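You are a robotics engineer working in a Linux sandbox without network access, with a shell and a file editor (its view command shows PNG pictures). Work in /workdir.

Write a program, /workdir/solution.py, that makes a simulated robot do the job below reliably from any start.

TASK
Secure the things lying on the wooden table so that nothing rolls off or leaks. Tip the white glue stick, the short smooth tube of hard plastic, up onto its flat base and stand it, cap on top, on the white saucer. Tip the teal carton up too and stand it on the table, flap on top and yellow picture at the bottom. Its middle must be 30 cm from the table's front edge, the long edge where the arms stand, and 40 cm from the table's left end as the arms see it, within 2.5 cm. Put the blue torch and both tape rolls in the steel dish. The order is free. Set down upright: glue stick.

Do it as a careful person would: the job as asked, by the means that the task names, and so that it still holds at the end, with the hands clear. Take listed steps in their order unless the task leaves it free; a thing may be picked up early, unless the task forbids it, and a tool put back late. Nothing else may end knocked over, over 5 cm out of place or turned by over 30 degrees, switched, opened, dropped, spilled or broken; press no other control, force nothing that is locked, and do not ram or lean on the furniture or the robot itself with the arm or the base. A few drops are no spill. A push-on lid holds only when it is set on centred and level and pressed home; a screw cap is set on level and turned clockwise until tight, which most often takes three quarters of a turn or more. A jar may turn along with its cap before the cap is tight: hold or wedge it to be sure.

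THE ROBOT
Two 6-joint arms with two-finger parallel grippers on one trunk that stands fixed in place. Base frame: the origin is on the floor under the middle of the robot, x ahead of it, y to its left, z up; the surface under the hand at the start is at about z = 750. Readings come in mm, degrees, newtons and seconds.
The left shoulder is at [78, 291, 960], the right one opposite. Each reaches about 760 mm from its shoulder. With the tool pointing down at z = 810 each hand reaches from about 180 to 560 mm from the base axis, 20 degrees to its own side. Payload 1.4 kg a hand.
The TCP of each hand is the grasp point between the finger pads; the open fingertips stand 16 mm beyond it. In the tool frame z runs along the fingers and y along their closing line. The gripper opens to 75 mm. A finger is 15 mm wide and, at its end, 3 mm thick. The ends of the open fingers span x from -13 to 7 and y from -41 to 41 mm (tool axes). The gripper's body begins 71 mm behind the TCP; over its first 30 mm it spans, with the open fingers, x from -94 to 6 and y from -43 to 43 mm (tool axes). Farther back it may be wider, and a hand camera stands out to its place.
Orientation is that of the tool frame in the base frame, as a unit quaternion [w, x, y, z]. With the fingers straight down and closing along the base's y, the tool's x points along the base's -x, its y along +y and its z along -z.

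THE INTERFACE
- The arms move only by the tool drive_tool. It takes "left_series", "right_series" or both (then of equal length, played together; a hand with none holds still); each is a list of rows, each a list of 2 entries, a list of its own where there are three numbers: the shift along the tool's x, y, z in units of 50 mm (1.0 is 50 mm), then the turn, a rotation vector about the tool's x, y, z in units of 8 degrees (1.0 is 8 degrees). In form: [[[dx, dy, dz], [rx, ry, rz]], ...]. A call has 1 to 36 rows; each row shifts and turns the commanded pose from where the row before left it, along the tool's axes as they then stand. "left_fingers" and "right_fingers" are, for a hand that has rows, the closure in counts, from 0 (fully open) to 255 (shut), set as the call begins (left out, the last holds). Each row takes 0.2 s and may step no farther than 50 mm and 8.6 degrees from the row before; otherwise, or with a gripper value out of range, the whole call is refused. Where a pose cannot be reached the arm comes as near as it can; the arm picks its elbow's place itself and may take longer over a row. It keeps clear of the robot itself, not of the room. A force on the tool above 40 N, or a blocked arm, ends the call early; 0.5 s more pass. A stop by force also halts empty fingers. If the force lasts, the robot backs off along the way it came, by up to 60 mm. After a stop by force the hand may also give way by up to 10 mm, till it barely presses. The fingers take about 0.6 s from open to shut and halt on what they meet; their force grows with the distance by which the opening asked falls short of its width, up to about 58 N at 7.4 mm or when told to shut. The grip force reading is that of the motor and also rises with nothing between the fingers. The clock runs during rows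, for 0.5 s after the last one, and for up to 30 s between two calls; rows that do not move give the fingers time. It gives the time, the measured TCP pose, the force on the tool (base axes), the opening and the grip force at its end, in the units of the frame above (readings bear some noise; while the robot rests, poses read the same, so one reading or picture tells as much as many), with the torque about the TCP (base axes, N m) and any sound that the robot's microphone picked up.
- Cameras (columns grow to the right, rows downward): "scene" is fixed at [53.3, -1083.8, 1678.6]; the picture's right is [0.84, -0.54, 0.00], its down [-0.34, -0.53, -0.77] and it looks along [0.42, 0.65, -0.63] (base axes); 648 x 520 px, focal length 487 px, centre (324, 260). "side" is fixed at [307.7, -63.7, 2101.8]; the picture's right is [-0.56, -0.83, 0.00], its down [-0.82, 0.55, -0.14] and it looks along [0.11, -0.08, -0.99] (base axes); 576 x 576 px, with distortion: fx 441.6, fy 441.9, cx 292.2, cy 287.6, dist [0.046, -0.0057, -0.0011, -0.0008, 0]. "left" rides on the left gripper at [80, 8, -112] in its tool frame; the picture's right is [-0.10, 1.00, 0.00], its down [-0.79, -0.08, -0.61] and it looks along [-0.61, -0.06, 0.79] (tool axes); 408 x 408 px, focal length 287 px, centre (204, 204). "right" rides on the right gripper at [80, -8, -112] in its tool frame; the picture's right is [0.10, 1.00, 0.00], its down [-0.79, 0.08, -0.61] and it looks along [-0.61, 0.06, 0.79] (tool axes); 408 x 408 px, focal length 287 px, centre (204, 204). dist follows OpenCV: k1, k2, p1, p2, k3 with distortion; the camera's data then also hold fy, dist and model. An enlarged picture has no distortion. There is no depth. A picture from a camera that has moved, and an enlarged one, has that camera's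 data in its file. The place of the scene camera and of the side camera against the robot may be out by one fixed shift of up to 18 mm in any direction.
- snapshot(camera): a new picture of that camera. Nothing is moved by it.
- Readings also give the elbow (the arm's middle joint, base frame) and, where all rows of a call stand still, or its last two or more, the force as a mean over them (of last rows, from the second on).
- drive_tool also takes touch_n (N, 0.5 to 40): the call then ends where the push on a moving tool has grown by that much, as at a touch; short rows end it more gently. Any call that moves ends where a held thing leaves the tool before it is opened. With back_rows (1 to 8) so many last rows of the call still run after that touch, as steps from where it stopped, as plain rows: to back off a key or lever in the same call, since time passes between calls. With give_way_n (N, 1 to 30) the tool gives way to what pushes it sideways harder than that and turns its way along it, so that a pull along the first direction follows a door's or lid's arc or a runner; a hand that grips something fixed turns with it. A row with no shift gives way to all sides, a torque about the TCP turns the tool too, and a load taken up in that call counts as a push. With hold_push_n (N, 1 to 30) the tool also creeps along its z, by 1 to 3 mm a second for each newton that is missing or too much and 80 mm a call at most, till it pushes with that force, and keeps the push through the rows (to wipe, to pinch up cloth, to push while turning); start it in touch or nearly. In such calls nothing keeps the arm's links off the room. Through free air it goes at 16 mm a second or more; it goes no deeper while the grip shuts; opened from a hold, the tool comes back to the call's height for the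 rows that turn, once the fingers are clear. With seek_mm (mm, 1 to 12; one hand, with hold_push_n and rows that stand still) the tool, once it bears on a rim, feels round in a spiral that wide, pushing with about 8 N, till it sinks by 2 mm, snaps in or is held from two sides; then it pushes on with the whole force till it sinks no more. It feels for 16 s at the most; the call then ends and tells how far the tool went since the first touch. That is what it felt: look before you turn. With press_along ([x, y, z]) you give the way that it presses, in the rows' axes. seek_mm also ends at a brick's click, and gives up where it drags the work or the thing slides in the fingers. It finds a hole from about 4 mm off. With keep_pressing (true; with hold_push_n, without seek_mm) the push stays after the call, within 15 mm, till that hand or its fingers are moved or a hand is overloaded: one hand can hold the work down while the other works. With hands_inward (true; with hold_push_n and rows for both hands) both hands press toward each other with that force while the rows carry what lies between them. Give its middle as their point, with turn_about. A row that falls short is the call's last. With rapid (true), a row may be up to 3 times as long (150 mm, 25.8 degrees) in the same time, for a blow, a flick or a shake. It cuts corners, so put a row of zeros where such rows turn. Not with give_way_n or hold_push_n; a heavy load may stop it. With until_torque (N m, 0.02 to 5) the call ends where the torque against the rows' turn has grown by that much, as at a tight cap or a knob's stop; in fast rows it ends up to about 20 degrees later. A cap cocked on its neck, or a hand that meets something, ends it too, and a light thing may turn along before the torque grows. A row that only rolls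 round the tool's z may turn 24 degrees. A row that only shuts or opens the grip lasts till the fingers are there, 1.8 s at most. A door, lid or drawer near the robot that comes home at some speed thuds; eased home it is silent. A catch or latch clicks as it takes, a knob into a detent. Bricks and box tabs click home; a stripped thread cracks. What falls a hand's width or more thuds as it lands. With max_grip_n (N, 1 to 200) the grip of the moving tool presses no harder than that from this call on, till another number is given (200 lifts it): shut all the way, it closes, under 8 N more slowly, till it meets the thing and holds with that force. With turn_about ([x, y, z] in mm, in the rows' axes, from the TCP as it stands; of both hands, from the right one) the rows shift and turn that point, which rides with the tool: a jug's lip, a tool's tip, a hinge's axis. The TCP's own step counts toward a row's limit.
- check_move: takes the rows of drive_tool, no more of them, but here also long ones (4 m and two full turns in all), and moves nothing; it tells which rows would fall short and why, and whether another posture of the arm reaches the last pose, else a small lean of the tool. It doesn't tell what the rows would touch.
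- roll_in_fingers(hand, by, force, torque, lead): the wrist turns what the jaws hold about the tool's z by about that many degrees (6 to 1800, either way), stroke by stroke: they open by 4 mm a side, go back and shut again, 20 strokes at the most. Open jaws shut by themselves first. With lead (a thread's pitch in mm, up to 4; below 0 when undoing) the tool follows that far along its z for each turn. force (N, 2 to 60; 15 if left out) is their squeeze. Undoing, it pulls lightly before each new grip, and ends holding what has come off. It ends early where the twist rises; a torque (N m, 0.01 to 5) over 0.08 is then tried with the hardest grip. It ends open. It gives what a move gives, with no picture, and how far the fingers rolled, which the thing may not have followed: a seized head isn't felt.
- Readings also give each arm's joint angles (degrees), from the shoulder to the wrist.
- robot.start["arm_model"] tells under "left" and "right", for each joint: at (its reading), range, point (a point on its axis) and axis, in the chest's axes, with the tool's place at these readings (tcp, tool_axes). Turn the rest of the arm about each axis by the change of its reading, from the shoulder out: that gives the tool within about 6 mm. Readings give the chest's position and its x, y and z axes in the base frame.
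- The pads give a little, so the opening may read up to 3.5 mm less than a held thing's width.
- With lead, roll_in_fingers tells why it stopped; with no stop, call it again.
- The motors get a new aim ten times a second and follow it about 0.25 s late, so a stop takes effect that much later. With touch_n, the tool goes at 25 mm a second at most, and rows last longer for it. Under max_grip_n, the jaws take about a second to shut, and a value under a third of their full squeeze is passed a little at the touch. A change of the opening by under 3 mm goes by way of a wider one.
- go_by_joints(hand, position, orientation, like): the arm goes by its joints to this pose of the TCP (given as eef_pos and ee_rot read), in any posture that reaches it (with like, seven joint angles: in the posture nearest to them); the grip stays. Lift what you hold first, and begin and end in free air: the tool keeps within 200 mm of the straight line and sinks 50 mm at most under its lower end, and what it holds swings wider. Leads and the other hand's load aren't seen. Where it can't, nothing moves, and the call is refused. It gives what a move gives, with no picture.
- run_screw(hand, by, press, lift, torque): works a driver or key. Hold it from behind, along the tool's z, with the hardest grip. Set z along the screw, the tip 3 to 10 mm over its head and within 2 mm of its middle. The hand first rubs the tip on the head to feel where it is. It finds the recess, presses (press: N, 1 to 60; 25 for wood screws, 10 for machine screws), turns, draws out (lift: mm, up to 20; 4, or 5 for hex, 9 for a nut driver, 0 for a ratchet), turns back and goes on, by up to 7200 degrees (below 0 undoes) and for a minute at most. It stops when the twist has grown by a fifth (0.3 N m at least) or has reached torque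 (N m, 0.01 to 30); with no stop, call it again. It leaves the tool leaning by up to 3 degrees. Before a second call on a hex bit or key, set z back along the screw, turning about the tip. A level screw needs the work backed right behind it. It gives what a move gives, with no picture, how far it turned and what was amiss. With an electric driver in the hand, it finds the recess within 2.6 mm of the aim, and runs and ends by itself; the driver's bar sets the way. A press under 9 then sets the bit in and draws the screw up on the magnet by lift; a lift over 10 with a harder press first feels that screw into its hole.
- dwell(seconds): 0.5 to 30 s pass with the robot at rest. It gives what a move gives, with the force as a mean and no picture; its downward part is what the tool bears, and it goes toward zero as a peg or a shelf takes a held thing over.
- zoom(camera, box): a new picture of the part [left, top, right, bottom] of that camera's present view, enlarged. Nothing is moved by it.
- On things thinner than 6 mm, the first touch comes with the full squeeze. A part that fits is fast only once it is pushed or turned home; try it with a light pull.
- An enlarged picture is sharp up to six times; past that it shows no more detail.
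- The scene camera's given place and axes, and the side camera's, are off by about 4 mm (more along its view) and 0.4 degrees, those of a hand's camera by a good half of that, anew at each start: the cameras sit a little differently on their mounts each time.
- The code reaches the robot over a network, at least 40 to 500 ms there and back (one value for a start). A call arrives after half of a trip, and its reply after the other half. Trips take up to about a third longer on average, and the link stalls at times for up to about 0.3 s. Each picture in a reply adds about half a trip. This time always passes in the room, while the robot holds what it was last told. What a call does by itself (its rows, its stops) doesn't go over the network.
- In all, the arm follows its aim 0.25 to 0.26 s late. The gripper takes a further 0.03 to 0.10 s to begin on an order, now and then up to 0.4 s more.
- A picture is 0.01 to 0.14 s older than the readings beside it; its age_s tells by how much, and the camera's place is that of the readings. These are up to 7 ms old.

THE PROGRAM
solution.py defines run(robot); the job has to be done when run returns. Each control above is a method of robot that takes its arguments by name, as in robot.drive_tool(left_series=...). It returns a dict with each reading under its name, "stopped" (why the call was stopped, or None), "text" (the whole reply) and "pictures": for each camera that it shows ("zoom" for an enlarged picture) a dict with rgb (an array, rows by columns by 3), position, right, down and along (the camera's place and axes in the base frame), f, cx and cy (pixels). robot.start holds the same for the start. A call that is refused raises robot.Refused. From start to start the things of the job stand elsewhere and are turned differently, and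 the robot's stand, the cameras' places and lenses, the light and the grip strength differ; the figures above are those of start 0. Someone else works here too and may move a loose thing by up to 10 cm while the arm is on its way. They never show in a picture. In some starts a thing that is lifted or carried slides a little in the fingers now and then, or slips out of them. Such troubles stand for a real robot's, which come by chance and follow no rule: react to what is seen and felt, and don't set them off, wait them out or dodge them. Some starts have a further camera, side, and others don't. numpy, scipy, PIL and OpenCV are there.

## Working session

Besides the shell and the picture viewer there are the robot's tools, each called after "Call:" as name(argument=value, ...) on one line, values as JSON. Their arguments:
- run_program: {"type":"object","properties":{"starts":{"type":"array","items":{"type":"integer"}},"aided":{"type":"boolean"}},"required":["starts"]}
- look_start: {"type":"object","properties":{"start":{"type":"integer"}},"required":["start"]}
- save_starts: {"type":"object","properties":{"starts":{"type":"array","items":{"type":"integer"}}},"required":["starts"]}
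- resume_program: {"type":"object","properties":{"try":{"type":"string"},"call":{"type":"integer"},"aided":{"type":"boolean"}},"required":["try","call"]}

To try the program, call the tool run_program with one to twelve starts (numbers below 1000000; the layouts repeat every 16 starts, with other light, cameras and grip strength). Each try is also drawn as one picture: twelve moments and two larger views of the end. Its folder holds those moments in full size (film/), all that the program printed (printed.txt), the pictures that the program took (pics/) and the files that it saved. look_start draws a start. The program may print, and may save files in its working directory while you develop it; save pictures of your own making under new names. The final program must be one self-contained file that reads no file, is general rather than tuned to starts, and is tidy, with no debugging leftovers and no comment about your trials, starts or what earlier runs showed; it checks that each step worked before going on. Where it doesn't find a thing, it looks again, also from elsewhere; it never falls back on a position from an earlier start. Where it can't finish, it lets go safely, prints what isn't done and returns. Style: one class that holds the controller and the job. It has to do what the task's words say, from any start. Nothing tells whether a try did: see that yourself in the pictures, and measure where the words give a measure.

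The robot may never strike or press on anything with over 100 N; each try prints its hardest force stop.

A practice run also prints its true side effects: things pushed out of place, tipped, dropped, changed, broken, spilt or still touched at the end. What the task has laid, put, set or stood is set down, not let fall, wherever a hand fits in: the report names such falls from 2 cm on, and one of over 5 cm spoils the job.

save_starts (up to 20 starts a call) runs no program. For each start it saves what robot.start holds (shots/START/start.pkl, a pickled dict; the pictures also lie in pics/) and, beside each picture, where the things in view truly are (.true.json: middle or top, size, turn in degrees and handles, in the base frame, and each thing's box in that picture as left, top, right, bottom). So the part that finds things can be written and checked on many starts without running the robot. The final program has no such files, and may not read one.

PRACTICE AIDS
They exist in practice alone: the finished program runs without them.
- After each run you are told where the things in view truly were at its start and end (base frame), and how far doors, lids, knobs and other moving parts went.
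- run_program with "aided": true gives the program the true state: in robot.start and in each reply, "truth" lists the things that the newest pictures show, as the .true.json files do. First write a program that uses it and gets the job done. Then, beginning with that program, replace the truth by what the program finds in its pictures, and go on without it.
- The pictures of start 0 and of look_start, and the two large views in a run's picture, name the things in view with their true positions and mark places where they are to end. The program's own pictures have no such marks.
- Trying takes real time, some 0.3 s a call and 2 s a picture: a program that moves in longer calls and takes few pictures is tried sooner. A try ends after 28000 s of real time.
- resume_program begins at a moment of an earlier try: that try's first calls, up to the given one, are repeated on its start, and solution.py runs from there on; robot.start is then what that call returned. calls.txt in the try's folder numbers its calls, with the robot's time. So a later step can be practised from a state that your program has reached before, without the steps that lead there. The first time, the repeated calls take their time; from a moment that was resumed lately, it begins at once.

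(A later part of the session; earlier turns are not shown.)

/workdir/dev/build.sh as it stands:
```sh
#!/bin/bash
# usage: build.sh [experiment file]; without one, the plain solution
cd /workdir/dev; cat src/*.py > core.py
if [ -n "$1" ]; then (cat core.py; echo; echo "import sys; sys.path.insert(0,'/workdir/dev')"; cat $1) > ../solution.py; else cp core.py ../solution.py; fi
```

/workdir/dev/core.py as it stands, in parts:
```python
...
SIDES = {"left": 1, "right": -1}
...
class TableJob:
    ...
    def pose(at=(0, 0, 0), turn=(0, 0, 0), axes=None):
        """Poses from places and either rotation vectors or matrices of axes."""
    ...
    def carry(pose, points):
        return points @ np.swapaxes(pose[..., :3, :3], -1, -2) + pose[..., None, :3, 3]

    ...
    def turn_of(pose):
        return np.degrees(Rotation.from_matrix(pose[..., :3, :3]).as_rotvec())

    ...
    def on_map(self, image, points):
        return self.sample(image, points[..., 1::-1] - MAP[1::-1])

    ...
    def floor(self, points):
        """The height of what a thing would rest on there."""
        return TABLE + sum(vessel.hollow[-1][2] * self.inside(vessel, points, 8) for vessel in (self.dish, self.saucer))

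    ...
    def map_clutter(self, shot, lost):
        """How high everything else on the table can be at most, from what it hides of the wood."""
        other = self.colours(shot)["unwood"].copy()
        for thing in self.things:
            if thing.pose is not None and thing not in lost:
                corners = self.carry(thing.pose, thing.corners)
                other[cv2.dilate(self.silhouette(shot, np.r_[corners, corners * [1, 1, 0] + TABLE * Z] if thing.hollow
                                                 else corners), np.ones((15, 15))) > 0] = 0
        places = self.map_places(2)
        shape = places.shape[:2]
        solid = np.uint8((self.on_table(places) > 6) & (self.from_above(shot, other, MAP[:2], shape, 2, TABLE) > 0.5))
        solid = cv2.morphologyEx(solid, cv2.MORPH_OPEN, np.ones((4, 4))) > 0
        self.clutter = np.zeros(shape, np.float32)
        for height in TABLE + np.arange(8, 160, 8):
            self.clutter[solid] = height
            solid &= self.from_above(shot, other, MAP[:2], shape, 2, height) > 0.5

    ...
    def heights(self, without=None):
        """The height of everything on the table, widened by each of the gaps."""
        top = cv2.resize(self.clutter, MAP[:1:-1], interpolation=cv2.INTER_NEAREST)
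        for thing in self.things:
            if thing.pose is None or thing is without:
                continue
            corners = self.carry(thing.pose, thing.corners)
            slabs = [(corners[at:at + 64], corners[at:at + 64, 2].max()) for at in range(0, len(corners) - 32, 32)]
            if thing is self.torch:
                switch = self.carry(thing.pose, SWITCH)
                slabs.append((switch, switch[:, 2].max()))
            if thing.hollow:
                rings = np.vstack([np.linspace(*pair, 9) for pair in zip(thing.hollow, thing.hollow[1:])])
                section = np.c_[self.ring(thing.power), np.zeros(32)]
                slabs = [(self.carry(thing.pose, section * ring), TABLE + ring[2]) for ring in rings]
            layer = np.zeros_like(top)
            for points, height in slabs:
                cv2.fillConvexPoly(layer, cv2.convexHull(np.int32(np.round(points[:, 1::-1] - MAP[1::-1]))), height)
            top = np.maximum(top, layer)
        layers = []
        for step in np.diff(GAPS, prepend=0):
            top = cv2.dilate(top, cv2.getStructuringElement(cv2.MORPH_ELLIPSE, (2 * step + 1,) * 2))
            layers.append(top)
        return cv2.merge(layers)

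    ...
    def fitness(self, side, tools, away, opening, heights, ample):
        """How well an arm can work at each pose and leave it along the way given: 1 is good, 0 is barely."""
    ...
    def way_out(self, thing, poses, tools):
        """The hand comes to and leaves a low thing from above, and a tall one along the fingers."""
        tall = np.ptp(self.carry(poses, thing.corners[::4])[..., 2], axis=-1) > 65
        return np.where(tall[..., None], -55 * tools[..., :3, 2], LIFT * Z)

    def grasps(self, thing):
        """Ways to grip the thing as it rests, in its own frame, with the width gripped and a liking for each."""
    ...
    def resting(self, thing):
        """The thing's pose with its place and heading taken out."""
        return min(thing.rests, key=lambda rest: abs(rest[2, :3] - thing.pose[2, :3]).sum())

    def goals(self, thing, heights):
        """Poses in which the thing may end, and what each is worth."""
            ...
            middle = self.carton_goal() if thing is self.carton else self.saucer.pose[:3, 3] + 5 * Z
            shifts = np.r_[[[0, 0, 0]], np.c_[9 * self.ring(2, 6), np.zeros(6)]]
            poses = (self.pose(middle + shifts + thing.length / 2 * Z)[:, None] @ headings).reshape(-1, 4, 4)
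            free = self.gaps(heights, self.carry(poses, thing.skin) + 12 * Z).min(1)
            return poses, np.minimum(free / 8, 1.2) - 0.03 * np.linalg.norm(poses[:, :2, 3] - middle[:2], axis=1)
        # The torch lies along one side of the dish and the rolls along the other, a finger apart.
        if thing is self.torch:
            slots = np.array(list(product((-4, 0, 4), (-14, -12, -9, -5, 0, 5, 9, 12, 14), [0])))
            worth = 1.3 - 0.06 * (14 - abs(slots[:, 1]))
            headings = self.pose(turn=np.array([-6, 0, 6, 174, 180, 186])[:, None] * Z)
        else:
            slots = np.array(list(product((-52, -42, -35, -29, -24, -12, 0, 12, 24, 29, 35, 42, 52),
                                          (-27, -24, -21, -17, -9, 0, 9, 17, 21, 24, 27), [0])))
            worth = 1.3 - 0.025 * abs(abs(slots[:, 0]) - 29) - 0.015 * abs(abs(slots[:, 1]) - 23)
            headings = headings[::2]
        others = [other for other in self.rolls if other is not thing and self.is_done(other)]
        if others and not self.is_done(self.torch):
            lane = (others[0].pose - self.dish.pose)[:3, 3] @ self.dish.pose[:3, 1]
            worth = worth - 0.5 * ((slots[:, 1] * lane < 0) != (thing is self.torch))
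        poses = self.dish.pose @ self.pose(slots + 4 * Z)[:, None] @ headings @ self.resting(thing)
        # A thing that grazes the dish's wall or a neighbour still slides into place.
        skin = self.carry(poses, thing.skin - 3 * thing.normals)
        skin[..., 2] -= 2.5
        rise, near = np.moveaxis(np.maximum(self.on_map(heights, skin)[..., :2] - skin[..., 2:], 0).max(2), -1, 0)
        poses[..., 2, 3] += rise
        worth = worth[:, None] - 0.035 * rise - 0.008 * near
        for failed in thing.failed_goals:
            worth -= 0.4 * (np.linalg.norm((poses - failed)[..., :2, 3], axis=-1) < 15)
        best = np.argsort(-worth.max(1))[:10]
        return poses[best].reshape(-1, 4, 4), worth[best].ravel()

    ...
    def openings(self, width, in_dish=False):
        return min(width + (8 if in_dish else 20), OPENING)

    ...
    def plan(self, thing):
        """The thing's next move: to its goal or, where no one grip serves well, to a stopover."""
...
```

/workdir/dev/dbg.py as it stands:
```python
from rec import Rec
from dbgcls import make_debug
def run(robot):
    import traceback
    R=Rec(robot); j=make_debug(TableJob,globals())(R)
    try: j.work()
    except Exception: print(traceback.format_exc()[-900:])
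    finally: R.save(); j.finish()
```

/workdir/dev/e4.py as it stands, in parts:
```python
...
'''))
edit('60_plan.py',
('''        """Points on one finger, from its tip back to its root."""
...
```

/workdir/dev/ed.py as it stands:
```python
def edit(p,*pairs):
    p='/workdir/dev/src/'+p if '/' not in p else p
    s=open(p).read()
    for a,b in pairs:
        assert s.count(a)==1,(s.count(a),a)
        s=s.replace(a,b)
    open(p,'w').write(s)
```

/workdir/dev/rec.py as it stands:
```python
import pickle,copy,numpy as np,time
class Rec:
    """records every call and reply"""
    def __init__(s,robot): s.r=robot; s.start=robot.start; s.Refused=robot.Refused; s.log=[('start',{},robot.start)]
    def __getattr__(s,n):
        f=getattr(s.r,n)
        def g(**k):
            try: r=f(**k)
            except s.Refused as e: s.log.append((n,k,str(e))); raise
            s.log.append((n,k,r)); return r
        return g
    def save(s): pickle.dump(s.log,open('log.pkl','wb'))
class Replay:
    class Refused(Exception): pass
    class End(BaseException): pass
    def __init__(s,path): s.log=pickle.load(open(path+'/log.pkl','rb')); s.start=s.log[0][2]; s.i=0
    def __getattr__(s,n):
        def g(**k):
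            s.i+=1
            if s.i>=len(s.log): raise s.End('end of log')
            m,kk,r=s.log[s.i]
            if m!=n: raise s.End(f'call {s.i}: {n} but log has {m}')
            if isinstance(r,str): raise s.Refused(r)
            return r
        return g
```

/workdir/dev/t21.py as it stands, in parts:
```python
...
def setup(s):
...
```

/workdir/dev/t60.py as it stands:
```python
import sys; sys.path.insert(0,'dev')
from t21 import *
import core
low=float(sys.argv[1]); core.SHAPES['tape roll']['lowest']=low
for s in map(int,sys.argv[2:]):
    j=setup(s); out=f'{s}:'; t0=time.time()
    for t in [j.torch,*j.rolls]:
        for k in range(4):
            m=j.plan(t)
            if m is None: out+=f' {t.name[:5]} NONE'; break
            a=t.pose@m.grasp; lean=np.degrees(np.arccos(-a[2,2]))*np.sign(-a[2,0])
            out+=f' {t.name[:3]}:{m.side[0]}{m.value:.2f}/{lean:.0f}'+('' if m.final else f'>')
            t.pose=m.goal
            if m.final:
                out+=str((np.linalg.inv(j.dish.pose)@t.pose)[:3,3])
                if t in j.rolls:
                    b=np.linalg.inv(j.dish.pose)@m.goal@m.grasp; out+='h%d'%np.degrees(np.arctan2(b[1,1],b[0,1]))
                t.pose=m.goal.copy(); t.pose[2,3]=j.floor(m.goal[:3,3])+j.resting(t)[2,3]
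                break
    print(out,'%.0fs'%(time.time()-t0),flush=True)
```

Call:
run_program(starts=[104,106,107,108,109,110])

```text
start 104: the program ran to its end; ended at 778 s after 373 calls; force stops 0; side effects: none; picture: runs/019_start104/film.png
truly, at the start (base frame, mm): glue stick middle [314.0, 68.0, 760.0], turned -90.0 degrees; saucer top [569.0, 51.0, 755.0], turned -176.0 degrees; cough syrup carton middle [400.0, -49.0, 771.0], turned 0.0 degrees; table top top [715.0, -300.0, 750.0], turned -90.0 degrees; pocket torch middle [454.0, 213.0, 767.0], turned 123.0 degrees; dressing dish top [412.0, -321.0, 754.0], turned 1.0 degrees; plaster tape roll middle [321.0, -71.0, 762.0], turned 63.0 degrees; plaster tape roll middle [271.0, -250.0, 762.0], turned 155.0 degrees; glue stick cap middle [282.0, 68.0, 760.0], turned -90.0 degrees; carton flap middle [400.0, 23.0, 771.0], turned to -0.0 degrees (shut 0.0, open 88.0); steel dressing dish middle [412.0, -321.0, 769.0], turned 1.0 degrees; torch switch middle [452.0, 215.0, 784.0], slid to 0.0 (shut 0.0, open 8.0); long wrapped bandage middle [566.0, -316.0, 762.0]; saucer middle [569.0, 51.0, 759.0], turned -176.0 degrees; torn foil wrapper middle [662.0, -369.0, 753.0]; paper scrap middle [628.0, -433.0, 754.0]
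truly, at the end (base frame, mm): glue stick middle [569.0, 54.0, 791.0], turned 101.0 degrees; saucer top [569.0, 51.0, 755.0], turned -176.0 degrees; cough syrup carton middle [550.0, -96.0, 821.0], turned -120.0 degrees; table top top [715.0, -300.0, 750.0], turned -90.0 degrees; pocket torch middle [422.0, -334.0, 771.0], turned 178.0 degrees; dressing dish top [419.0, -322.0, 754.0], turned -2.0 degrees; plaster tape roll middle [451.0, -302.0, 766.0], turned -22.0 degrees; plaster tape roll middle [394.0, -299.0, 766.0], turned -161.0 degrees
truly, parts that move: carton flap turns from 0 (shut) to 88 (open) degrees: -0 at the start, -0 to -0 on the way, -0 at the end; torch switch slides from 0 (shut) to 8 (open) mm: 0 at the start, 0 to 0 on the way, 0 at the end; red latch turns from 0 (shut) to 70 (open) degrees: 0 at the start, 0 to 0 on the way, 0 at the end; clear case lid turns from 0 (shut) to 95 (open) degrees: -0 at the start, -0 to -0 on the way, -0 at the end; first-aid box lid turns from 0 (shut) to 90 (open) degrees: -0 at the start, -0 to -0 on the way, -0 at the end
corner [249.7 293.9 750. ] 0.02 sights 12
torch l stop v0.86 lean 2>2 [380. 114. 767.]
Trouble: the left arm stopped: stopped in row 6 (left hand): the held thing left the tool; the commanded pose is now the measured one.
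torch l stop v0.85 lean 13>13 [380. 114. 767.]
torch r goal v1.36 lean 28>28 [ 413. -318.  771.]
Trouble: the right arm stopped: stopped in row 6 (right hand): the held thing left the tool; the commanded pose is now the measured one.
torch r goal v1.16 lean 43>43 [ 409. -342.  771.]
tape  r goal v0.72 lean 25>25 [ 455. -309.  776.]
carto r goal v1.28 lean 5>85 [ 550. -106.  821.]
glue  l stop v0.91 lean 0>0 [350.  54. 760.]
glue  r goal v1.36 lean 30>60 [571.  45. 796.]
overview lost ['glue stick']
saucer (array([571.,  48., 796.]), array([0., 0., 1.])) 0.9
tape  r goal v0.46 lean 15>15 [ 391. -305.  770.]
overview lost ['glue stick']
saucer (array([571.,  45., 796.]), array([0., 0., 1.])) 0.87
All is done.

start 106: the program ran to its end; ended at 681 s after 327 calls; force stops 0; side effects: none; picture: runs/019_start106/film.png
truly, at the start (base frame, mm): glue stick middle [264.0, 118.0, 760.0], turned -90.0 degrees; saucer top [500.0, 227.0, 755.0], turned 46.0 degrees; cough syrup carton middle [350.0, 1.0, 771.0], turned 0.0 degrees; table top top [665.0, -250.0, 750.0], turned -90.0 degrees; pocket torch middle [259.0, 241.0, 767.0], turned -178.0 degrees; dressing dish top [360.0, -321.0, 754.0], turned -36.0 degrees; plaster tape roll middle [217.0, 54.0, 762.0], turned -91.0 degrees; plaster tape roll middle [214.0, -244.0, 762.0], turned -109.0 degrees; carton flap middle [350.0, 73.0, 771.0], turned to -0.0 degrees (shut 0.0, open 88.0); glue stick cap middle [232.0, 118.0, 760.0], turned -90.0 degrees; steel dressing dish middle [360.0, -321.0, 769.0], turned -36.0 degrees; saucer middle [500.0, 227.0, 759.0], turned 46.0 degrees; long wrapped bandage middle [516.0, -266.0, 762.0]; long gauze roll middle [668.0, 90.0, 763.0]; torn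 foil wrapper middle [612.0, -319.0, 753.0]; red latch middle [710.0, -113.0, 848.0], turned to 0.0 degrees (shut 0.0, open 70.0)
truly, at the end (base frame, mm): glue stick middle [500.0, 226.0, 791.0], turned 102.0 degrees; saucer top [500.0, 227.0, 755.0], turned 46.0 degrees; cough syrup carton middle [496.0, -44.0, 821.0], turned -111.0 degrees; table top top [665.0, -250.0, 750.0], turned -90.0 degrees; pocket torch middle [358.0, -333.0, 771.0], turned 147.0 degrees; dressing dish top [361.0, -321.0, 754.0], turned -35.0 degrees; plaster tape roll middle [393.0, -315.0, 766.0], turned -44.0 degrees; plaster tape roll middle [345.0, -282.0, 773.0], turned -22.0 degrees
truly, parts that move: carton flap turns from 0 (shut) to 88 (open) degrees: -0 at the start, -0 to -0 on the way, -0 at the end; red latch turns from 0 (shut) to 70 (open) degrees: 0 at the start, 0 to 0 on the way, 0 at the end; clear case lid turns from 0 (shut) to 95 (open) degrees: -0 at the start, -0 to -0 on the way, -0 at the end; first-aid box lid turns from 0 (shut) to 90 (open) degrees: -0 at the start, -0 to -0 on the way, -0 at the end; torch switch slides from 0 (shut) to 8 (open) mm: 0 at the start, 0 to 0 on the way, -0 at the end
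corner [196.1 352.9 750. ] 0.16 sights 12
torch l stop v0.87 lean 2>2 [327. 173. 767.]
Trouble: the torch isn't where it was.
torch l stop v0.90 lean 2>2 [387. 143. 767.]
torch r goal v1.36 lean 28>28 [ 355. -327.  771.]
tape  r goal v0.88 lean 10>10 [ 394. -313.  769.]
carto r goal v1.28 lean 5>85 [497. -46. 821.]
glue  l stop v0.90 lean 0>0 [297. 113. 760.]
glue  l goal v1.36 lean 30>60 [500. 229. 796.]
overview lost ['glue stick']
saucer (array([500., 232., 796.]), array([0., 0., 1.])) 0.98
tape  r goal v0.45 lean 0>0 [ 350. -277.  776.]
overview lost ['glue stick']
saucer (array([500., 232., 796.]), array([0., 0., 1.])) 1.03
All is done.

start 107: the program ran to its end; ended at 589 s after 282 calls; force stops 0; side effects: none; picture: runs/019_start107/film.png
truly, at the start (base frame, mm): glue stick middle [364.0, 168.0, 760.0], turned -90.0 degrees; saucer top [632.0, 248.0, 755.0], turned 12.0 degrees; cough syrup carton middle [450.0, 51.0, 771.0], turned 0.0 degrees; table top top [765.0, -200.0, 750.0], turned -90.0 degrees; pocket torch middle [434.0, 290.0, 767.0], turned 22.0 degrees; dressing dish top [435.0, -192.0, 754.0], turned -128.0 degrees; plaster tape roll middle [385.0, 80.0, 762.0], turned 155.0 degrees; plaster tape roll middle [349.0, -44.0, 762.0], turned -117.0 degrees; glue stick cap middle [332.0, 168.0, 760.0], turned -90.0 degrees; carton flap middle [450.0, 123.0, 771.0], turned to -0.0 degrees (shut 0.0, open 88.0); torch switch middle [436.0, 291.0, 784.0], slid to 0.0 (shut 0.0, open 8.0); steel dressing dish middle [435.0, -192.0, 769.0], turned -128.0 degrees; saucer middle [632.0, 248.0, 759.0], turned 12.0 degrees; long wrapped bandage middle [616.0, -216.0, 762.0]
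truly, at the end (base frame, mm): glue stick middle [638.0, 251.0, 791.0], turned 159.0 degrees; saucer top [632.0, 248.0, 755.0], turned 12.0 degrees; cough syrup carton middle [599.0, 2.0, 821.0], turned -180.0 degrees; table top top [765.0, -200.0, 750.0], turned -90.0 degrees; pocket torch middle [443.0, -196.0, 771.0], turned -129.0 degrees; dressing dish top [432.0, -191.0, 754.0], turned -130.0 degrees; plaster tape roll middle [435.0, -154.0, 766.0], turned 107.0 degrees; plaster tape roll middle [397.0, -198.0, 766.0], turned 113.0 degrees
truly, parts that move: carton flap turns from 0 (shut) to 88 (open) degrees: -0 at the start, -0 to -0 on the way, -0 at the end; torch switch slides from 0 (shut) to 8 (open) mm: 0 at the start, 0 to 0 on the way, -0 at the end; red latch turns from 0 (shut) to 70 (open) degrees: 0 at the start, 0 to 0 on the way, 0 at the end; clear case lid turns from 0 (shut) to 95 (open) degrees: -0 at the start, -0 to -0 on the way, -0 at the end; first-aid box lid turns from 0 (shut) to 90 (open) degrees: -0 at the start, -0 to -0 on the way, -0 at the end
corner [301.4 392.9 750. ] -0.34 sights 12
tape  r goal v1.44 lean 0>0 [ 399. -207.  769.]
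torch l stop v0.77 lean 2>2 [369. -28. 767.]
torch r goal v1.38 lean 13>13 [ 440. -205.  771.]
tape  r goal v1.28 lean 25>25 [ 432. -162.  769.]
carto l goal v0.84 lean 25>65 [599.  -9. 821.]
glue  l goal v1.29 lean 40>50 [635. 237. 796.]
overview lost ['glue stick']
saucer (array([641., 240., 796.]), array([0., 0., 1.])) 0.93
All is done.

start 108: the program ran to its end; ended at 545 s after 251 calls; force stops 0; side effects: none; picture: runs/019_start108/film.png
truly, at the start (base frame, mm): glue stick middle [313.0, 118.0, 760.0], turned -90.0 degrees; saucer top [554.0, 108.0, 755.0], turned 90.0 degrees; cough syrup carton middle [400.0, 1.0, 771.0], turned 0.0 degrees; table top top [715.0, -250.0, 750.0], turned -90.0 degrees; pocket torch middle [358.0, 212.0, 767.0], turned 14.0 degrees; dressing dish top [384.0, -256.0, 754.0], turned 172.0 degrees; plaster tape roll middle [270.0, 34.0, 762.0], turned 62.0 degrees; plaster tape roll middle [334.0, -8.0, 762.0], turned -9.0 degrees; torch switch middle [361.0, 212.0, 784.0], slid to 0.0 (shut 0.0, open 8.0); glue stick cap middle [281.0, 118.0, 760.0], turned -90.0 degrees; carton flap middle [400.0, 73.0, 771.0], turned to -0.0 degrees (shut 0.0, open 88.0); steel dressing dish middle [384.0, -256.0, 769.0], turned 172.0 degrees; saucer middle [554.0, 108.0, 759.0], turned 90.0 degrees; long wrapped bandage middle [566.0, -266.0, 762.0]
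truly, at the end (base frame, mm): glue stick middle [557.0, 110.0, 791.0], turned 97.0 degrees; saucer top [554.0, 108.0, 755.0], turned 90.0 degrees; cough syrup carton middle [545.0, -42.0, 821.0], turned 170.0 degrees; table top top [715.0, -250.0, 750.0], turned -90.0 degrees; pocket torch middle [387.0, -243.0, 771.0], turned -7.0 degrees; dressing dish top [387.0, -254.0, 754.0], turned 174.0 degrees; plaster tape roll middle [406.0, -278.0, 766.0], turned -126.0 degrees; plaster tape roll middle [358.0, -274.0, 766.0], turned 65.0 degrees
truly, parts that move: torch switch slides from 0 (shut) to 8 (open) mm: 0 at the start, 0 to 0 on the way, 0 at the end; carton flap turns from 0 (shut) to 88 (open) degrees: -0 at the start, -0 to -0 on the way, -0 at the end; clear case lid turns from 0 (shut) to 95 (open) degrees: -0 at the start, -0 to -0 on the way, -0 at the end; red latch turns from 0 (shut) to 70 (open) degrees: 0 at the start, 0 to 0 on the way, 0 at the end; first-aid box lid turns from 0 (shut) to 90 (open) degrees: -0 at the start, -0 to -0 on the way, -0 at the end
corner [239. 349. 750.] -0.0 sights 12
torch r goal v0.85 lean 37>37 [ 377. -244.  776.]
tape  r goal v1.30 lean 20>20 [ 347. -278.  769.]
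tape  r goal v1.27 lean 25>25 [ 398. -282.  769.]
carto l goal v1.11 lean 35>55 [534. -43. 821.]
glue  r goal v0.98 lean 25>65 [546. 105. 796.]
overview lost ['glue stick']
saucer (array([549., 111., 796.]), array([0., 0., 1.])) 0.95
All is done.

start 109: the program ran to its end; ended at 679 s after 304 calls; force stops 0; side effects: none; picture: runs/019_start109/film.png
truly, at the start (base frame, mm): glue stick middle [314.0, 168.0, 760.0], turned -90.0 degrees; saucer top [513.0, 188.0, 755.0], turned 84.0 degrees; cough syrup carton middle [400.0, 51.0, 771.0], turned 0.0 degrees; table top top [715.0, -200.0, 750.0], turned -90.0 degrees; pocket torch middle [353.0, 349.0, 767.0], turned -1.0 degrees; dressing dish top [404.0, -229.0, 754.0], turned 106.0 degrees; plaster tape roll middle [315.0, 94.0, 762.0], turned 47.0 degrees; plaster tape roll middle [324.0, -11.0, 762.0], turned 4.0 degrees; torch switch middle [356.0, 349.0, 784.0], slid to 0.0 (shut 0.0, open 8.0); glue stick cap middle [282.0, 168.0, 760.0], turned -90.0 degrees; carton flap middle [400.0, 123.0, 771.0], turned to -0.0 degrees (shut 0.0, open 88.0); steel dressing dish middle [404.0, -229.0, 769.0], turned 106.0 degrees; saucer middle [513.0, 188.0, 759.0], turned 84.0 degrees; long wrapped bandage middle [566.0, -216.0, 762.0]; torn foil wrapper middle [662.0, -269.0, 753.0]; paper scrap middle [628.0, -333.0, 754.0]
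truly, at the end (base frame, mm): glue stick middle [517.0, 182.0, 791.0], turned 147.0 degrees; saucer top [513.0, 188.0, 755.0], turned 84.0 degrees; cough syrup carton middle [544.0, -13.0, 821.0], turned -60.0 degrees; table top top [715.0, -200.0, 750.0], turned -90.0 degrees; pocket torch middle [394.0, -231.0, 771.0], turned -73.0 degrees; dressing dish top [404.0, -229.0, 754.0], turned 107.0 degrees; plaster tape roll middle [433.0, -246.0, 766.0], turned -69.0 degrees; plaster tape roll middle [420.0, -201.0, 766.0], turned -112.0 degrees
truly, parts that move: torch switch slides from 0 (shut) to 8 (open) mm: 0 at the start, 0 to 0 on the way, -0 at the end; carton flap turns from 0 (shut) to 88 (open) degrees: -0 at the start, -0 to -0 on the way, -0 at the end; clear case lid turns from 0 (shut) to 95 (open) degrees: -0 at the start, -0 to -0 on the way, -0 at the end; red latch turns from 0 (shut) to 70 (open) degrees: 0 at the start, 0 to 0 on the way, 0 at the end; first-aid box lid turns from 0 (shut) to 90 (open) degrees: -0 at the start, -0 to -0 on the way, -0 at the end
corner [247.4 399.3 750. ] 0.09 sights 12
torch l goal v1.17 lean 37>37 [ 394. -230.  773.]
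tape  r goal v1.14 lean 25>25 [ 422. -200.  769.]
carto l goal v0.98 lean 45>45 [544.  -8. 821.]
glue  l stop v0.90 lean 0>0 [348. 189. 760.]
glue  l goal v1.29 lean 40>50 [514. 186. 796.]
overview lost ['glue stick']
saucer (array([517., 186., 796.]), array([0., 0., 1.])) 0.95
tape  r goal v0.49 lean 15>15 [ 436. -246.  779.]
overview lost ['glue stick']
saucer (array([517., 183., 796.]), array([0., 0., 1.])) 1.06
All is done.

start 110: the program ran to its end; ended at 504 s after 247 calls; force stops 0; side effects: none; picture: runs/019_start110/film.png
truly, at the start (base frame, mm): glue stick middle [364.0, 168.0, 760.0], turned -90.0 degrees; saucer top [621.0, 171.0, 755.0], turned -12.0 degrees; cough syrup carton middle [450.0, 51.0, 771.0], turned 0.0 degrees; table top top [765.0, -200.0, 750.0], turned -90.0 degrees; pocket torch middle [352.0, 333.0, 767.0], turned -22.0 degrees; dressing dish top [386.0, -216.0, 754.0], turned 132.0 degrees; plaster tape roll middle [347.0, 7.0, 762.0], turned -75.0 degrees; plaster tape roll middle [396.0, -65.0, 762.0], turned -105.0 degrees; glue stick cap middle [332.0, 168.0, 760.0], turned -90.0 degrees; steel dressing dish middle [386.0, -216.0, 769.0], turned 132.0 degrees; torch switch middle [355.0, 332.0, 784.0], slid to 0.0 (shut 0.0, open 8.0); carton flap middle [450.0, 123.0, 771.0], turned to -0.0 degrees (shut 0.0, open 88.0); long wrapped bandage middle [616.0, -216.0, 762.0]; saucer middle [621.0, 171.0, 759.0], turned -12.0 degrees
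truly, at the end (base frame, mm): glue stick middle [616.0, 170.0, 791.0], turned 17.0 degrees; saucer top [621.0, 171.0, 755.0], turned -12.0 degrees; cough syrup carton middle [600.0, 2.0, 821.0], turned -169.0 degrees; table top top [765.0, -200.0, 750.0], turned -90.0 degrees; pocket torch middle [378.0, -227.0, 771.0], turned -48.0 degrees; dressing dish top [387.0, -220.0, 754.0], turned 130.0 degrees; plaster tape roll middle [420.0, -224.0, 766.0], turned -27.0 degrees; plaster tape roll middle [387.0, -186.0, 766.0], turned -115.0 degrees
truly, parts that move: torch switch slides from 0 (shut) to 8 (open) mm: 0 at the start, 0 to 0 on the way, -0 at the end; carton flap turns from 0 (shut) to 88 (open) degrees: -0 at the start, -0 to -0 on the way, -0 at the end; red latch turns from 0 (shut) to 70 (open) degrees: 0 at the start, 0 to 0 on the way, 0 at the end; clear case lid turns from 0 (shut) to 95 (open) degrees: -0 at the start, -0 to -0 on the way, -0 at the end; first-aid box lid turns from 0 (shut) to 90 (open) degrees: -0 at the start, -0 to -0 on the way, -0 at the end
corner [300.7 408.8 750. ] 0.12 sights 12
torch l goal v1.23 lean 32>32 [ 380. -218.  774.]
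tape  r goal v1.31 lean 10>10 [ 388. -177.  769.]
tape  r goal v0.59 lean 5>5 [ 422. -217.  781.]
carto l goal v0.90 lean 25>65 [602.   9. 821.]
glue  l goal v1.09 lean 40>50 [617. 180. 796.]
overview lost ['glue stick']
saucer (array([620., 177., 796.]), array([0., 0., 1.])) 0.9
All is done.
```

```bash
cd /workdir; grep -n "STOP" -B8 -A8 runs/019_start104/dbg.txt | cut -c1-170 | head -60
```

```text
19-[46 t=144 cpu=40]   settle [0.2 0.2 0.1] -> [0.2 0.2 0.1] [-0.1 -0.2 -0. ] calls 0 bias [0. 0. 0. 0. 0. 0.]
20-[47 t=146 cpu=40]   straight [464.4 191.7 802.4] miss [ 1.2 -0.4  0.5] F [0.4 0.8 2.4] w 49.2
21-[48 t=147 cpu=40]   straight [464.4 191.7 787.4] miss [-1.6 -0.6 -2.8] F [ 5.5 -1.6  0.2] w 49.2
22-[49 t=148 cpu=40]   straight [464.4 191.7 777.4] miss [0.3 1.6 0.6] F [-1.8  0.7  2.3] w 49.2
23-[50 t=150 cpu=40]   straight [464.4 191.7 772.8] miss [ 0.9 -1.2  1. ] F [-3.9  1.9  1.4] w 49.2
24-[50 t=150 cpu=40]   close_in left None
25-[50 t=150 cpu=40]   settle [ 0.9 -1.2  0.4] -> [ 0.9 -1.2  0.4] [-0.3 -0.3 -0. ] calls 0 bias [0. 0. 0. 0. 0. 0.]
26-[51 t=152 cpu=40]   fingers 0.0 -> 28.7 28.1
27:[53 t=155 cpu=40]   STOP the left arm stopped: stopped in row 6 (left hand): the held thing left the tool; the commanded pose is now the measured one
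28-[53 t=155 cpu=40] RECOVER
29-[54 t=156 cpu=40]   fingers 14.1 -> 14.2 0.0
30-[55 t=158 cpu=40]   fingers 75.0 -> 74.7 0.1
31-[56 t=162 cpu=40]   travel left [-10.  -5. 100.  80.  90.   0.] miss [ 0.2 -0.5  0.7 -0.4 -0.2  0.1]
32-[62 t=168 cpu=41]   confirm scene dish [ 413.2 -329.6  750. ] d [-0.1  0.1] -0.2 0.94
33-[62 t=168 cpu=41]   confirm scene saucer [571.3  45.  750. ] d [ 0. -0.] 0.0 1.0
34-[62 t=168 cpu=41]   confirm scene carton [400.6 -57.2 771. ] d [ 0.3 -0.1] 0.2 0.99
35-[62 t=168 cpu=42]   search scene torch [455.7 202.9 767. ] 0.87
--
87-[104 t=246 cpu=50]   settle [ 0.3 -2.4 -3.1] -> [1.3 0.5 0.8] [ 0.2 -0.1 -0.2] calls 2 bias [ 0.  -0.2  0.3 -0.2 -0.  -0. ]
88-[105 t=247 cpu=50]   straight [396.7 111.1 803.6] miss [-0.4  1.   1.8] F [0.1 0.1 1.2] w 48.9
89-[106 t=248 cpu=50]   straight [396.7 111.1 788.6] miss [0.5 0.1 2.6] F [-0.1  0.1  1.9] w 48.9
90-[107 t=250 cpu=50]   straight [396.7 111.1 776.2] miss [0.7 2.3 3.8] F [-1.3 -2.3  1.4] w 48.9
91-[108 t=251 cpu=50]   straight [396.7 111.1 770.9] miss [0.6 1.3 2. ] F [-0.2  0.8  0.8] w 48.9
92-[108 t=251 cpu=50]   close_in left None
93-[111 t=255 cpu=50]   settle [ 0.6  1.3 -1.7] -> [ 0.4  0.  -0.9] [ 0.1 -0.1  0.1] calls 3 bias [ 0.   0.2 -0.6  0.3  0.1 -0.1]
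94-[112 t=257 cpu=50]   fingers 0.0 -> 28.5 25.5
95:[114 t=260 cpu=50]   STOP the right arm stopped: stopped in row 6 (right hand): the held thing left the tool; the commanded pose is now the measured one
96-[114 t=260 cpu=50] RECOVER
97-[115 t=261 cpu=50]   fingers 14.1 -> 14.0 0.0
98-[116 t=263 cpu=50]   fingers 75.0 -> 74.8 0.1
99-[117 t=268 cpu=50]   travel right [-10.  -5. 100.  80.  90.   0.] miss [ 0.1  0.9 -0.9  0.   0.4 -0.2]
100-[123 t=274 cpu=51]   confirm scene dish [ 413.1 -329.6  750. ] d [-0.2  0. ] -0.1 0.95
101-[123 t=274 cpu=51]   confirm scene saucer [571.3  45.  750. ] d [ 0. -0.] 0.0 1.0
102-[123 t=274 cpu=51]   confirm scene carton [400.3 -57.3 771. ] d [ 0.1 -0.2] 0.2 0.96
103-[123 t=274 cpu=52]   search scene torch [383.  105.5 767. ] 0.95
```

View /workdir/runs/019_start106/film.png

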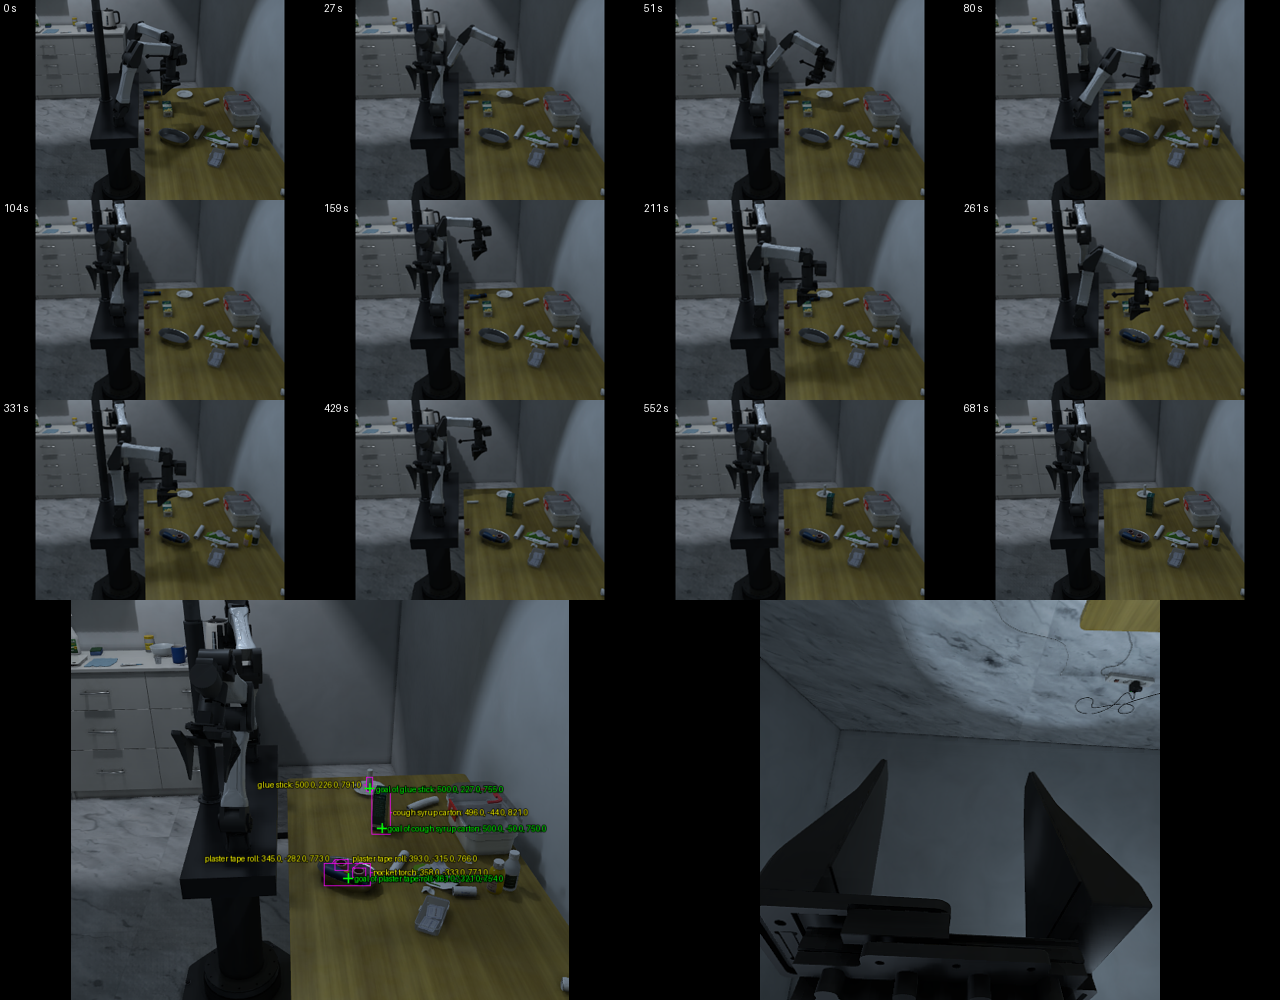

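```bash
cd /workdir/dev; cp core.py core19.py; python3 - <<'E'
from ed import edit
edit('60_plan.py',('''            corners = self.carry(thing.pose, thing.corners)
            slabs = [(corners[at:at + 64], corners[at:at + 64, 2].max()) for at in range(0, len(corners) - 32, 32)]
''','''            # Between each two rings, a round back is built up in three steps.
            rings = self.carry(thing.pose, thing.corners).reshape(-1, 32, 3)
            rings = rings[:, rings[0, :, 2].argsort()]
            slabs = [(pair[:, low:].reshape(-1, 3), pair[:, high, 2].max())
                     for pair in np.stack([rings[:-1], rings[1:]], 1) for low, high in ((0, 22), (22, 26), (26, 31))]
'''),('''                slabs.append((switch, switch[:, 2].max()))
            if thing.hollow:
''','''                slabs.append((switch, switch[:, 2].max()))
            slabs.sort(key=lambda slab: slab[1])
            if thing.hollow:
'''))
E
cat src/*.py > core.py; cd /workdir; (python3 dev/t60.py 11 0 1 2 3 4 5 6 7 > /tmp/a.txt &  python3 dev/t60.py 11 8 9 10 11 12 13 14 15 > /tmp/b.txt; wait); cat /tmp/a.txt /tmp/b.txt
```

```text
0: tor:r1.16/43[-4. 14. 23.] tap:r1.43/10[ 29. -24.  19.]h-165 tap:r1.22/10[-24. -27.  19.]h-175 7s
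1: tor:l1.20/38[-4. 12. 21.] tap:r1.34/5[ 29. -24.  19.]h-165 tap:r0.81/-5> tap:r1.16/15[-24. -27.  19.]h-175 16s
2: tor:r1.20/38[  4. -14.  23.] tap:r1.43/10[-29.  24.  19.]h9 tap:r1.24/10[24. 27. 19.]h4 6s
3: tor:l1.20/38[  0. -12.  21.] tap:r1.16/20[29. 21. 19.]h169 tap:r1.27/25[-24.  24.  19.]h-170 5s
4: tor:l1.30/17[ 0. 12. 21.] tap:r1.18/15[-29. -27.  20.]h169 tap:r1.21/10[ 24. -27.  19.]h175 5s
5: tor:l0.93/42[-0. 12. 28.] tap:r1.30/15[ 24. -21.  19.]h9 tap:r1.00/25[-24. -24.  20.]h-5 6s
6: tor:l0.77/13> tor:r1.41/13[  0. -12.  21.] tap:r1.32/15[-29.  24.  19.]h4 tap:r1.27/25[24. 24. 19.]h169 6s
7: tor:l0.65/37> tor:r1.42/7[  0. -12.  21.] tap:r1.27/25[29. 21. 19.]h169 tap:r1.27/25[-24.  24.  19.]h-170 6s
8: tor:l0.87/-2> tor:r1.28/22[ 4. 12. 21.] tap:r1.41/15[-29. -24.  19.]h169 tap:r0.84/10[ 29. -24.  30.]h169 8s
9: tor:l0.79/2> tor:r1.41/13[ -0. -12.  21.] tap:r1.29/20[29. 21. 19.]h164 tap:r1.27/25[-24.  24.  19.]h-170 7s
10: tor:l0.86/-2> tor:r1.36/28[  0. -12.  21.] tap:r1.05/10[24. 21. 19.]h169 tap:r0.84/-0> tap:r1.19/25[-29.  21.  19.]h-175 17s
11: tor:l0.43/32> tor:r1.24/7[-0. 12. 21.] tap:r1.27/20[ 29. -27.  19.]h-170 tap:r1.31/10[-29. -27.  19.]h175 6s
12: tor:r1.20/37[ 0. 14. 25.] tap:r1.33/10[ 29. -24.  19.]h-170 tap:r1.27/25[-24. -24.  19.]h-10 4s
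13: tor:l1.05/37[ 4. 12. 24.] tap:r1.26/25[ 29. -21.  19.]h14 tap:r1.17/25[-24. -24.  19.]h-10 5s
14: tor:l1.23/32[ 0. 14. 23.] tap:r1.30/15[ 24. -21.  19.]h9 tap:r1.27/20[-24. -21.  19.]h-5 5s
15: tor:l0.77/-3> tor:r1.29/22[-4. 12. 21.] tap:r1.34/5[ 29. -24.  19.]h-165 tap:r0.61/-0[-29. -24.  36.]h-170 9s
```

```bash
cd /workdir; cat > dev/t61.py <<'E'
import sys; sys.path.insert(0,'dev')
from t21 import *
np.set_printoptions(precision=2)
for s in map(int,sys.argv[1:]):
    j=setup(s)
    for t in [j.torch,j.rolls[0]]:
        while 1:
            m=j.plan(t); t.pose=m.goal.copy(); t.pose[2,3]=j.floor(m.goal[:3,3])+j.resting(t)[2,3]
            if m.final: break
    L=np.linalg.inv(j.dish.pose); print('torch',(L@j.torch.pose)[:3,2:].T,'dish',j.dish.pose[:3,3],j.turn_of(j.dish.pose))
    t=j.rolls[1]; H=j.heights(t); G,W=j.goals(t,H); g,w,lik=j.grasps(t)
    tools=G[:,None]@g
    F=np.max([j.fitness(side,tools,j.way_out(t,G[:,None],tools),j.openings(w.max(),True)-2,H,4) for side in SIDES],0)
    for k in range(0,len(G),18): print((L@G[k])[:3,3],W[k:k+18].min().round(2),W[k:k+18].max().round(2),F[k:k+18].max().round(2))
    pts=j.carry(j.dish.pose,np.stack(np.meshgrid(np.arange(-100,100,.25),np.arange(-60,60,.25),[0]),-1).reshape(480,800,3))
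    cv2.imwrite(f'pics/h{s}.png',np.uint8(np.clip((j.on_map(H,pts)[...,0]-750)*5,0,255)))
E
python3 dev/t61.py 8 15
```

```text
torch [[ 0.99 -0.1   0.03]
 [ 4.   12.   21.  ]] dish [ 412. -321.  750.] [0. 0. 1.]
[ 29. -27.  19.] 0.93 1.0 0.25
[ 29. -24.  19.] 0.27 0.94 1.17
[ 24. -27.  19.] 0.89 0.92 0.25
[ 24. -24.  19.] 0.83 0.85 0.25
[ 12. -24.  19.] 0.75 0.75 -0.01
[ 12. -27.  19.] 0.66 0.68 -0.11
[ 12. -21.  19.] 0.53 0.53 -0.01
[ 35.   -27.    28.69] 0.31 0.51 1.0
[-29. -24.  44.] 0.1 0.1 1.2
[-29. -21.  44.] 0.09 0.09 1.2
torch [[-0.99 -0.1   0.03]
 [-4.   12.   21.  ]] dish [ 411. -223.  750.] [  0.   0. 165.]
[-29.   -27.    19.26] 0.93 0.98 0.25
[-24. -27.  19.] 0.89 0.92 0.25
[-24. -24.  19.] 0.83 0.85 0.25
[-12. -24.  19.] 0.75 0.75 -0.0
[-12. -27.  19.] 0.66 0.69 -0.01
[-35.   -27.    26.03] 0.47 0.53 0.25
[-12. -21.  19.] 0.53 0.53 -0.01
[-29.   -24.    38.32] 0.17 0.36 1.2
[ 29. -24.  44.] 0.1 0.1 1.2
[ 29. -21.  44.] 0.09 0.09 1.2
```

View /workdir/pics/h15.png

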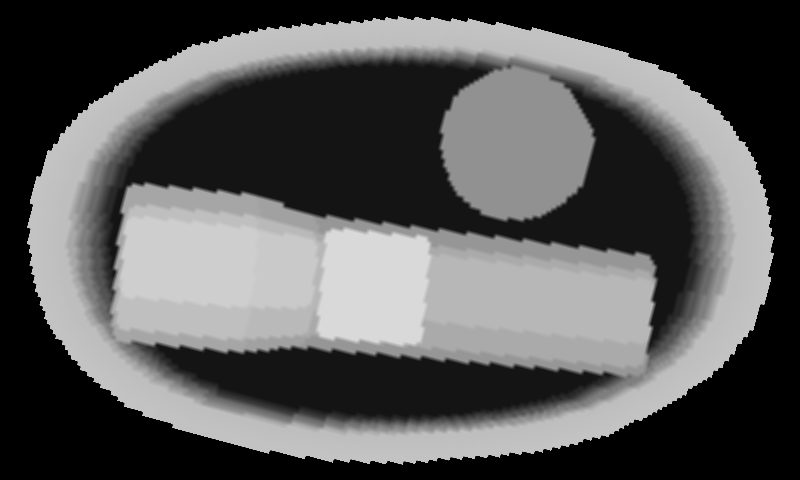

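```bash
cd /workdir/dev; python3 - <<'E'
from ed import edit
edit('60_plan.py',('''            worth = 1.3 - 0.06 * (14 - abs(slots[:, 1]))
            headings = self.pose(turn=np.array([-6, 0, 6, 174, 180, 186])[:, None] * Z)
''','''            headings = self.pose(turn=np.array([-6, -3, 0, 3, 6, 174, 177, 180, 183, 186])[:, None] * Z)
            worth = 1.3 - 0.06 * abs(14 - abs(slots[:, [1]] + 35 * headings[:, 1, 0]))
'''),('''product((-52, -42, -35, -29, -24, -12, 0, 12, 24, 29, 35, 42, 52),''','''product((-52, -42, -35, -29, -24, -18, -9, 0, 9, 18, 24, 29, 35, 42, 52),'''),
('''            worth = 1.3 - 0.025 * abs(abs(slots[:, 0]) - 29) - 0.015 * abs(abs(slots[:, 1]) - 23)
''','''            worth = 1.3 - 0.025 * abs(abs(slots[:, [0]]) - 29) - 0.015 * abs(abs(slots[:, [1]]) - 23)
'''),('''((slots[:, 1] * lane < 0) != ''','''((slots[:, [1]] * lane < 0) != '''),
('''        worth = worth[:, None] - 0.035 * rise''','''        worth = worth - 0.035 * rise'''))
E
cat src/*.py > core.py; cd /workdir; sed -i "s/out+=str((np.linalg.inv(j.dish.pose)@t.pose)\[:3,3\])/out+=str((np.linalg.inv(j.dish.pose)@t.pose)[:3,3])+('%+.0f'%(35*(np.linalg.inv(j.dish.pose)@t.pose)[1,2]) if t is j.torch else '')/" dev/t60.py;  (python3 dev/t60.py 11 0 1 2 3 4 5 6 7 > /tmp/a.txt &  python3 dev/t60.py 11 8 9 10 11 12 13 14 15 > /tmp/b.txt; wait); cat /tmp/a.txt /tmp/b.txt
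```

```text
0: tor:r1.26/43[ 4. -9. 21.]-4 tap:r1.27/25[-24.  24.  19.]h-170 tap:r0.95/5[29. 24. 27.]h169 7s
1: tor:l1.30/38[ 4. -9. 21.]-4 tap:r1.15/25[-18.  24.  19.]h180 tap:l0.70/5> tap:r1.07/10[29. 24. 24.]h169 17s
2: tor:r1.30/38[-4. -9. 21.]-4 tap:r1.31/10[29. 27. 19.]h-10 tap:r1.08/20[-18.  27.  19.]h-5 6s
3: tor:l1.30/38[ 4. -9. 21.]-4 tap:r1.14/25[-24.  24.  19.]h-170 tap:r1.02/15[24. 24. 22.]h169 7s
4: tor:l1.41/17[-4.  9. 21.]+4 tap:r1.18/15[ 29. -27.  19.]h-175 tap:r0.93/25[-18. -27.  19.]h-175 7s
5: tor:l1.09/42[ 4. -9. 21.]-4 tap:r1.30/15[-29.  27.  19.]h4 tap:r0.96/25[18. 27. 19.]h4 7s
6: tor:l0.77/13> tor:r1.44/3[-4. -9. 21.]-4 tap:r1.31/10[29. 27. 19.]h-10 tap:r1.07/25[-29.  27.  20.]h0 7s
7: tor:l0.65/37> tor:r1.44/7[-4. 12. 21.]+2 tap:r1.32/15[ 29. -24.  19.]h179 tap:r1.30/15[-29. -27.  19.]h174 8s
8: tor:l0.89/-2> tor:r1.37/27[-4. -9. 21.]-4 tap:r1.23/10[29. 27. 20.]h-5 tap:r1.04/15[-24.  24.  21.]h-170 8s
9: tor:l0.80/2> tor:r1.44/-2[-4. -9. 21.]-4 tap:r1.27/25[24. 24. 19.]h170 tap:r0.86/25[-24.  24.  24.]h-165 8s
10: tor:l0.88/-2> tor:r1.37/27[-4.  9. 21.]+4 tap:r0.98/10[ 29. -27.  20.]h-175 tap:r0.78/5[-29. -24.  32.]h174 8s
11: tor:l0.47/32> tor:r1.34/12[ 4.  9. 21.]+4 tap:r1.28/20[-29. -27.  19.]h169 tap:r1.08/20[ 18. -27.  19.]h174 7s
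12: tor:r1.21/37[ 4. -9. 21.]-4 tap:r1.27/15[-29.  27.  19.]h4 tap:r0.88/25[18. 27. 19.]h4 7s
13: tor:l1.07/37[ 4.  9. 21.]+4 tap:r1.15/25[-18. -24.  19.]h0 tap:r0.70/25[ 29. -24.  32.]h19 11s
14: tor:l1.34/32[ 4.  9. 21.]+4 tap:r1.27/25[-24. -24.  19.]h-10 tap:r0.97/20[ 24. -24.  22.]h9 7s
15: tor:l0.80/-3> tor:r1.39/22[ 4. -9. 21.]-4 tap:r1.30/15[-29.  27.  19.]h4 tap:r0.77/-0[24. 24. 28.]h179 7s
```

```bash
cd /workdir/dev; python3 - <<'E'
from ed import edit
edit('60_plan.py',('''            worth = 1.3 - 0.06 * abs(14 - abs(slots[:, [1]] + 35 * headings[:, 1, 0]))
''','''            head, tail = (abs(slots[:, [1]] + z * headings[:, 1, 0]) for z in (35, -29))
            worth = 0.4 + 0.07 * np.minimum(head, tail + 3)
'''))
E
cat src/*.py > core.py; cd /workdir;  (python3 dev/t60.py 11 0 1 2 3 4 5 6 7 > /tmp/a.txt &  python3 dev/t60.py 11 8 9 10 11 12 13 14 15 > /tmp/b.txt; wait); cat /tmp/a.txt /tmp/b.txt
```

```text
0: tor:r1.19/43[  0. -12.  27.]-2 tap:r1.27/25[24. 24. 19.]h170 tap:r1.23/20[-29.  21.  19.]h-170 8s
1: tor:l1.21/38[  4. -12.  21.]-2 tap:r1.02/25[-29.  21.  19.]h-175 tap:r0.88/-5> tap:r1.27/25[24. 24. 19.]h169 19s
2: tor:r1.22/38[-4. 14. 22.]+2 tap:r1.30/15[ 24. -21.  19.]h9 tap:r1.30/20[-29. -21.  19.]h-15 7s
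3: tor:l1.21/38[  4. -12.  21.]-2 tap:r1.16/20[29. 21. 19.]h169 tap:r1.27/25[-24.  24.  19.]h-170 8s
4: tor:l1.32/17[-4. 14. 23.]+2 tap:r1.20/15[ 29. -24.  19.]h-175 tap:r1.32/15[-29. -24.  19.]h179 8s
5: tor:l1.10/42[ 4. 14. 29.]+0 tap:r1.30/15[ 24. -21.  19.]h9 tap:r1.20/20[-29. -21.  19.]h-10 8s
6: tor:l0.77/13> tor:r1.43/13[ -4. -12.  21.]-2 tap:r1.32/15[29. 24. 19.]h-5 tap:r1.30/15[-24.  24.  19.]h0 9s
7: tor:l0.65/37> tor:r1.44/7[  4. -12.  21.]-2 tap:r1.27/25[24. 24. 19.]h170 tap:r1.21/25[-29.  21.  19.]h-170 14s
8: tor:l0.88/-2> tor:r1.32/-2[  4. -14.  28.]+0 tap:r1.33/10[29. 24. 19.]h0 tap:r1.29/20[-24.  24.  19.]h0 10s
9: tor:l0.79/2> tor:r1.43/13[  4. -12.  21.]-2 tap:r1.27/25[24. 24. 19.]h170 tap:r1.20/20[-29.  21.  19.]h-170 9s
10: tor:l0.88/-2> tor:r1.29/33[  4. -12.  23.]+0 tap:l0.89/-0> tap:r1.28/20[29. 21. 19.]h165 tap:r0.77/-0[-29.  21.  31.]h179 23s
11: tor:l0.43/32> tor:r1.26/7[  4. -12.  21.]-2 tap:r1.27/25[24. 24. 19.]h169 tap:r1.24/20[-29.  21.  19.]h-170 7s
12: tor:r1.22/37[ 4. 14. 24.]+2 tap:r1.33/10[-29. -24.  19.]h180 tap:r1.27/20[ 29. -27.  19.]h-170 8s
13: tor:l1.09/37[  4. -14.  23.]-2 tap:r1.33/10[-29.  24.  19.]h0 tap:r1.33/10[29. 24. 19.]h0 8s
14: tor:l1.25/32[ 4. 14. 23.]+2 tap:r1.32/25[-24. -21.  19.]h-10 tap:r1.30/20[ 29. -21.  19.]h14 9s
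15: tor:l0.77/-3> tor:r1.30/22[  4. -14.  24.]-2 tap:r1.33/10[-29.  24.  19.]h0 tap:r1.32/15[29. 24. 19.]h-5 13s
```

```bash
cd /workdir/dev; awk 'length>120' core.py; ./build.sh dbg.py
```

```text
(no output)
```

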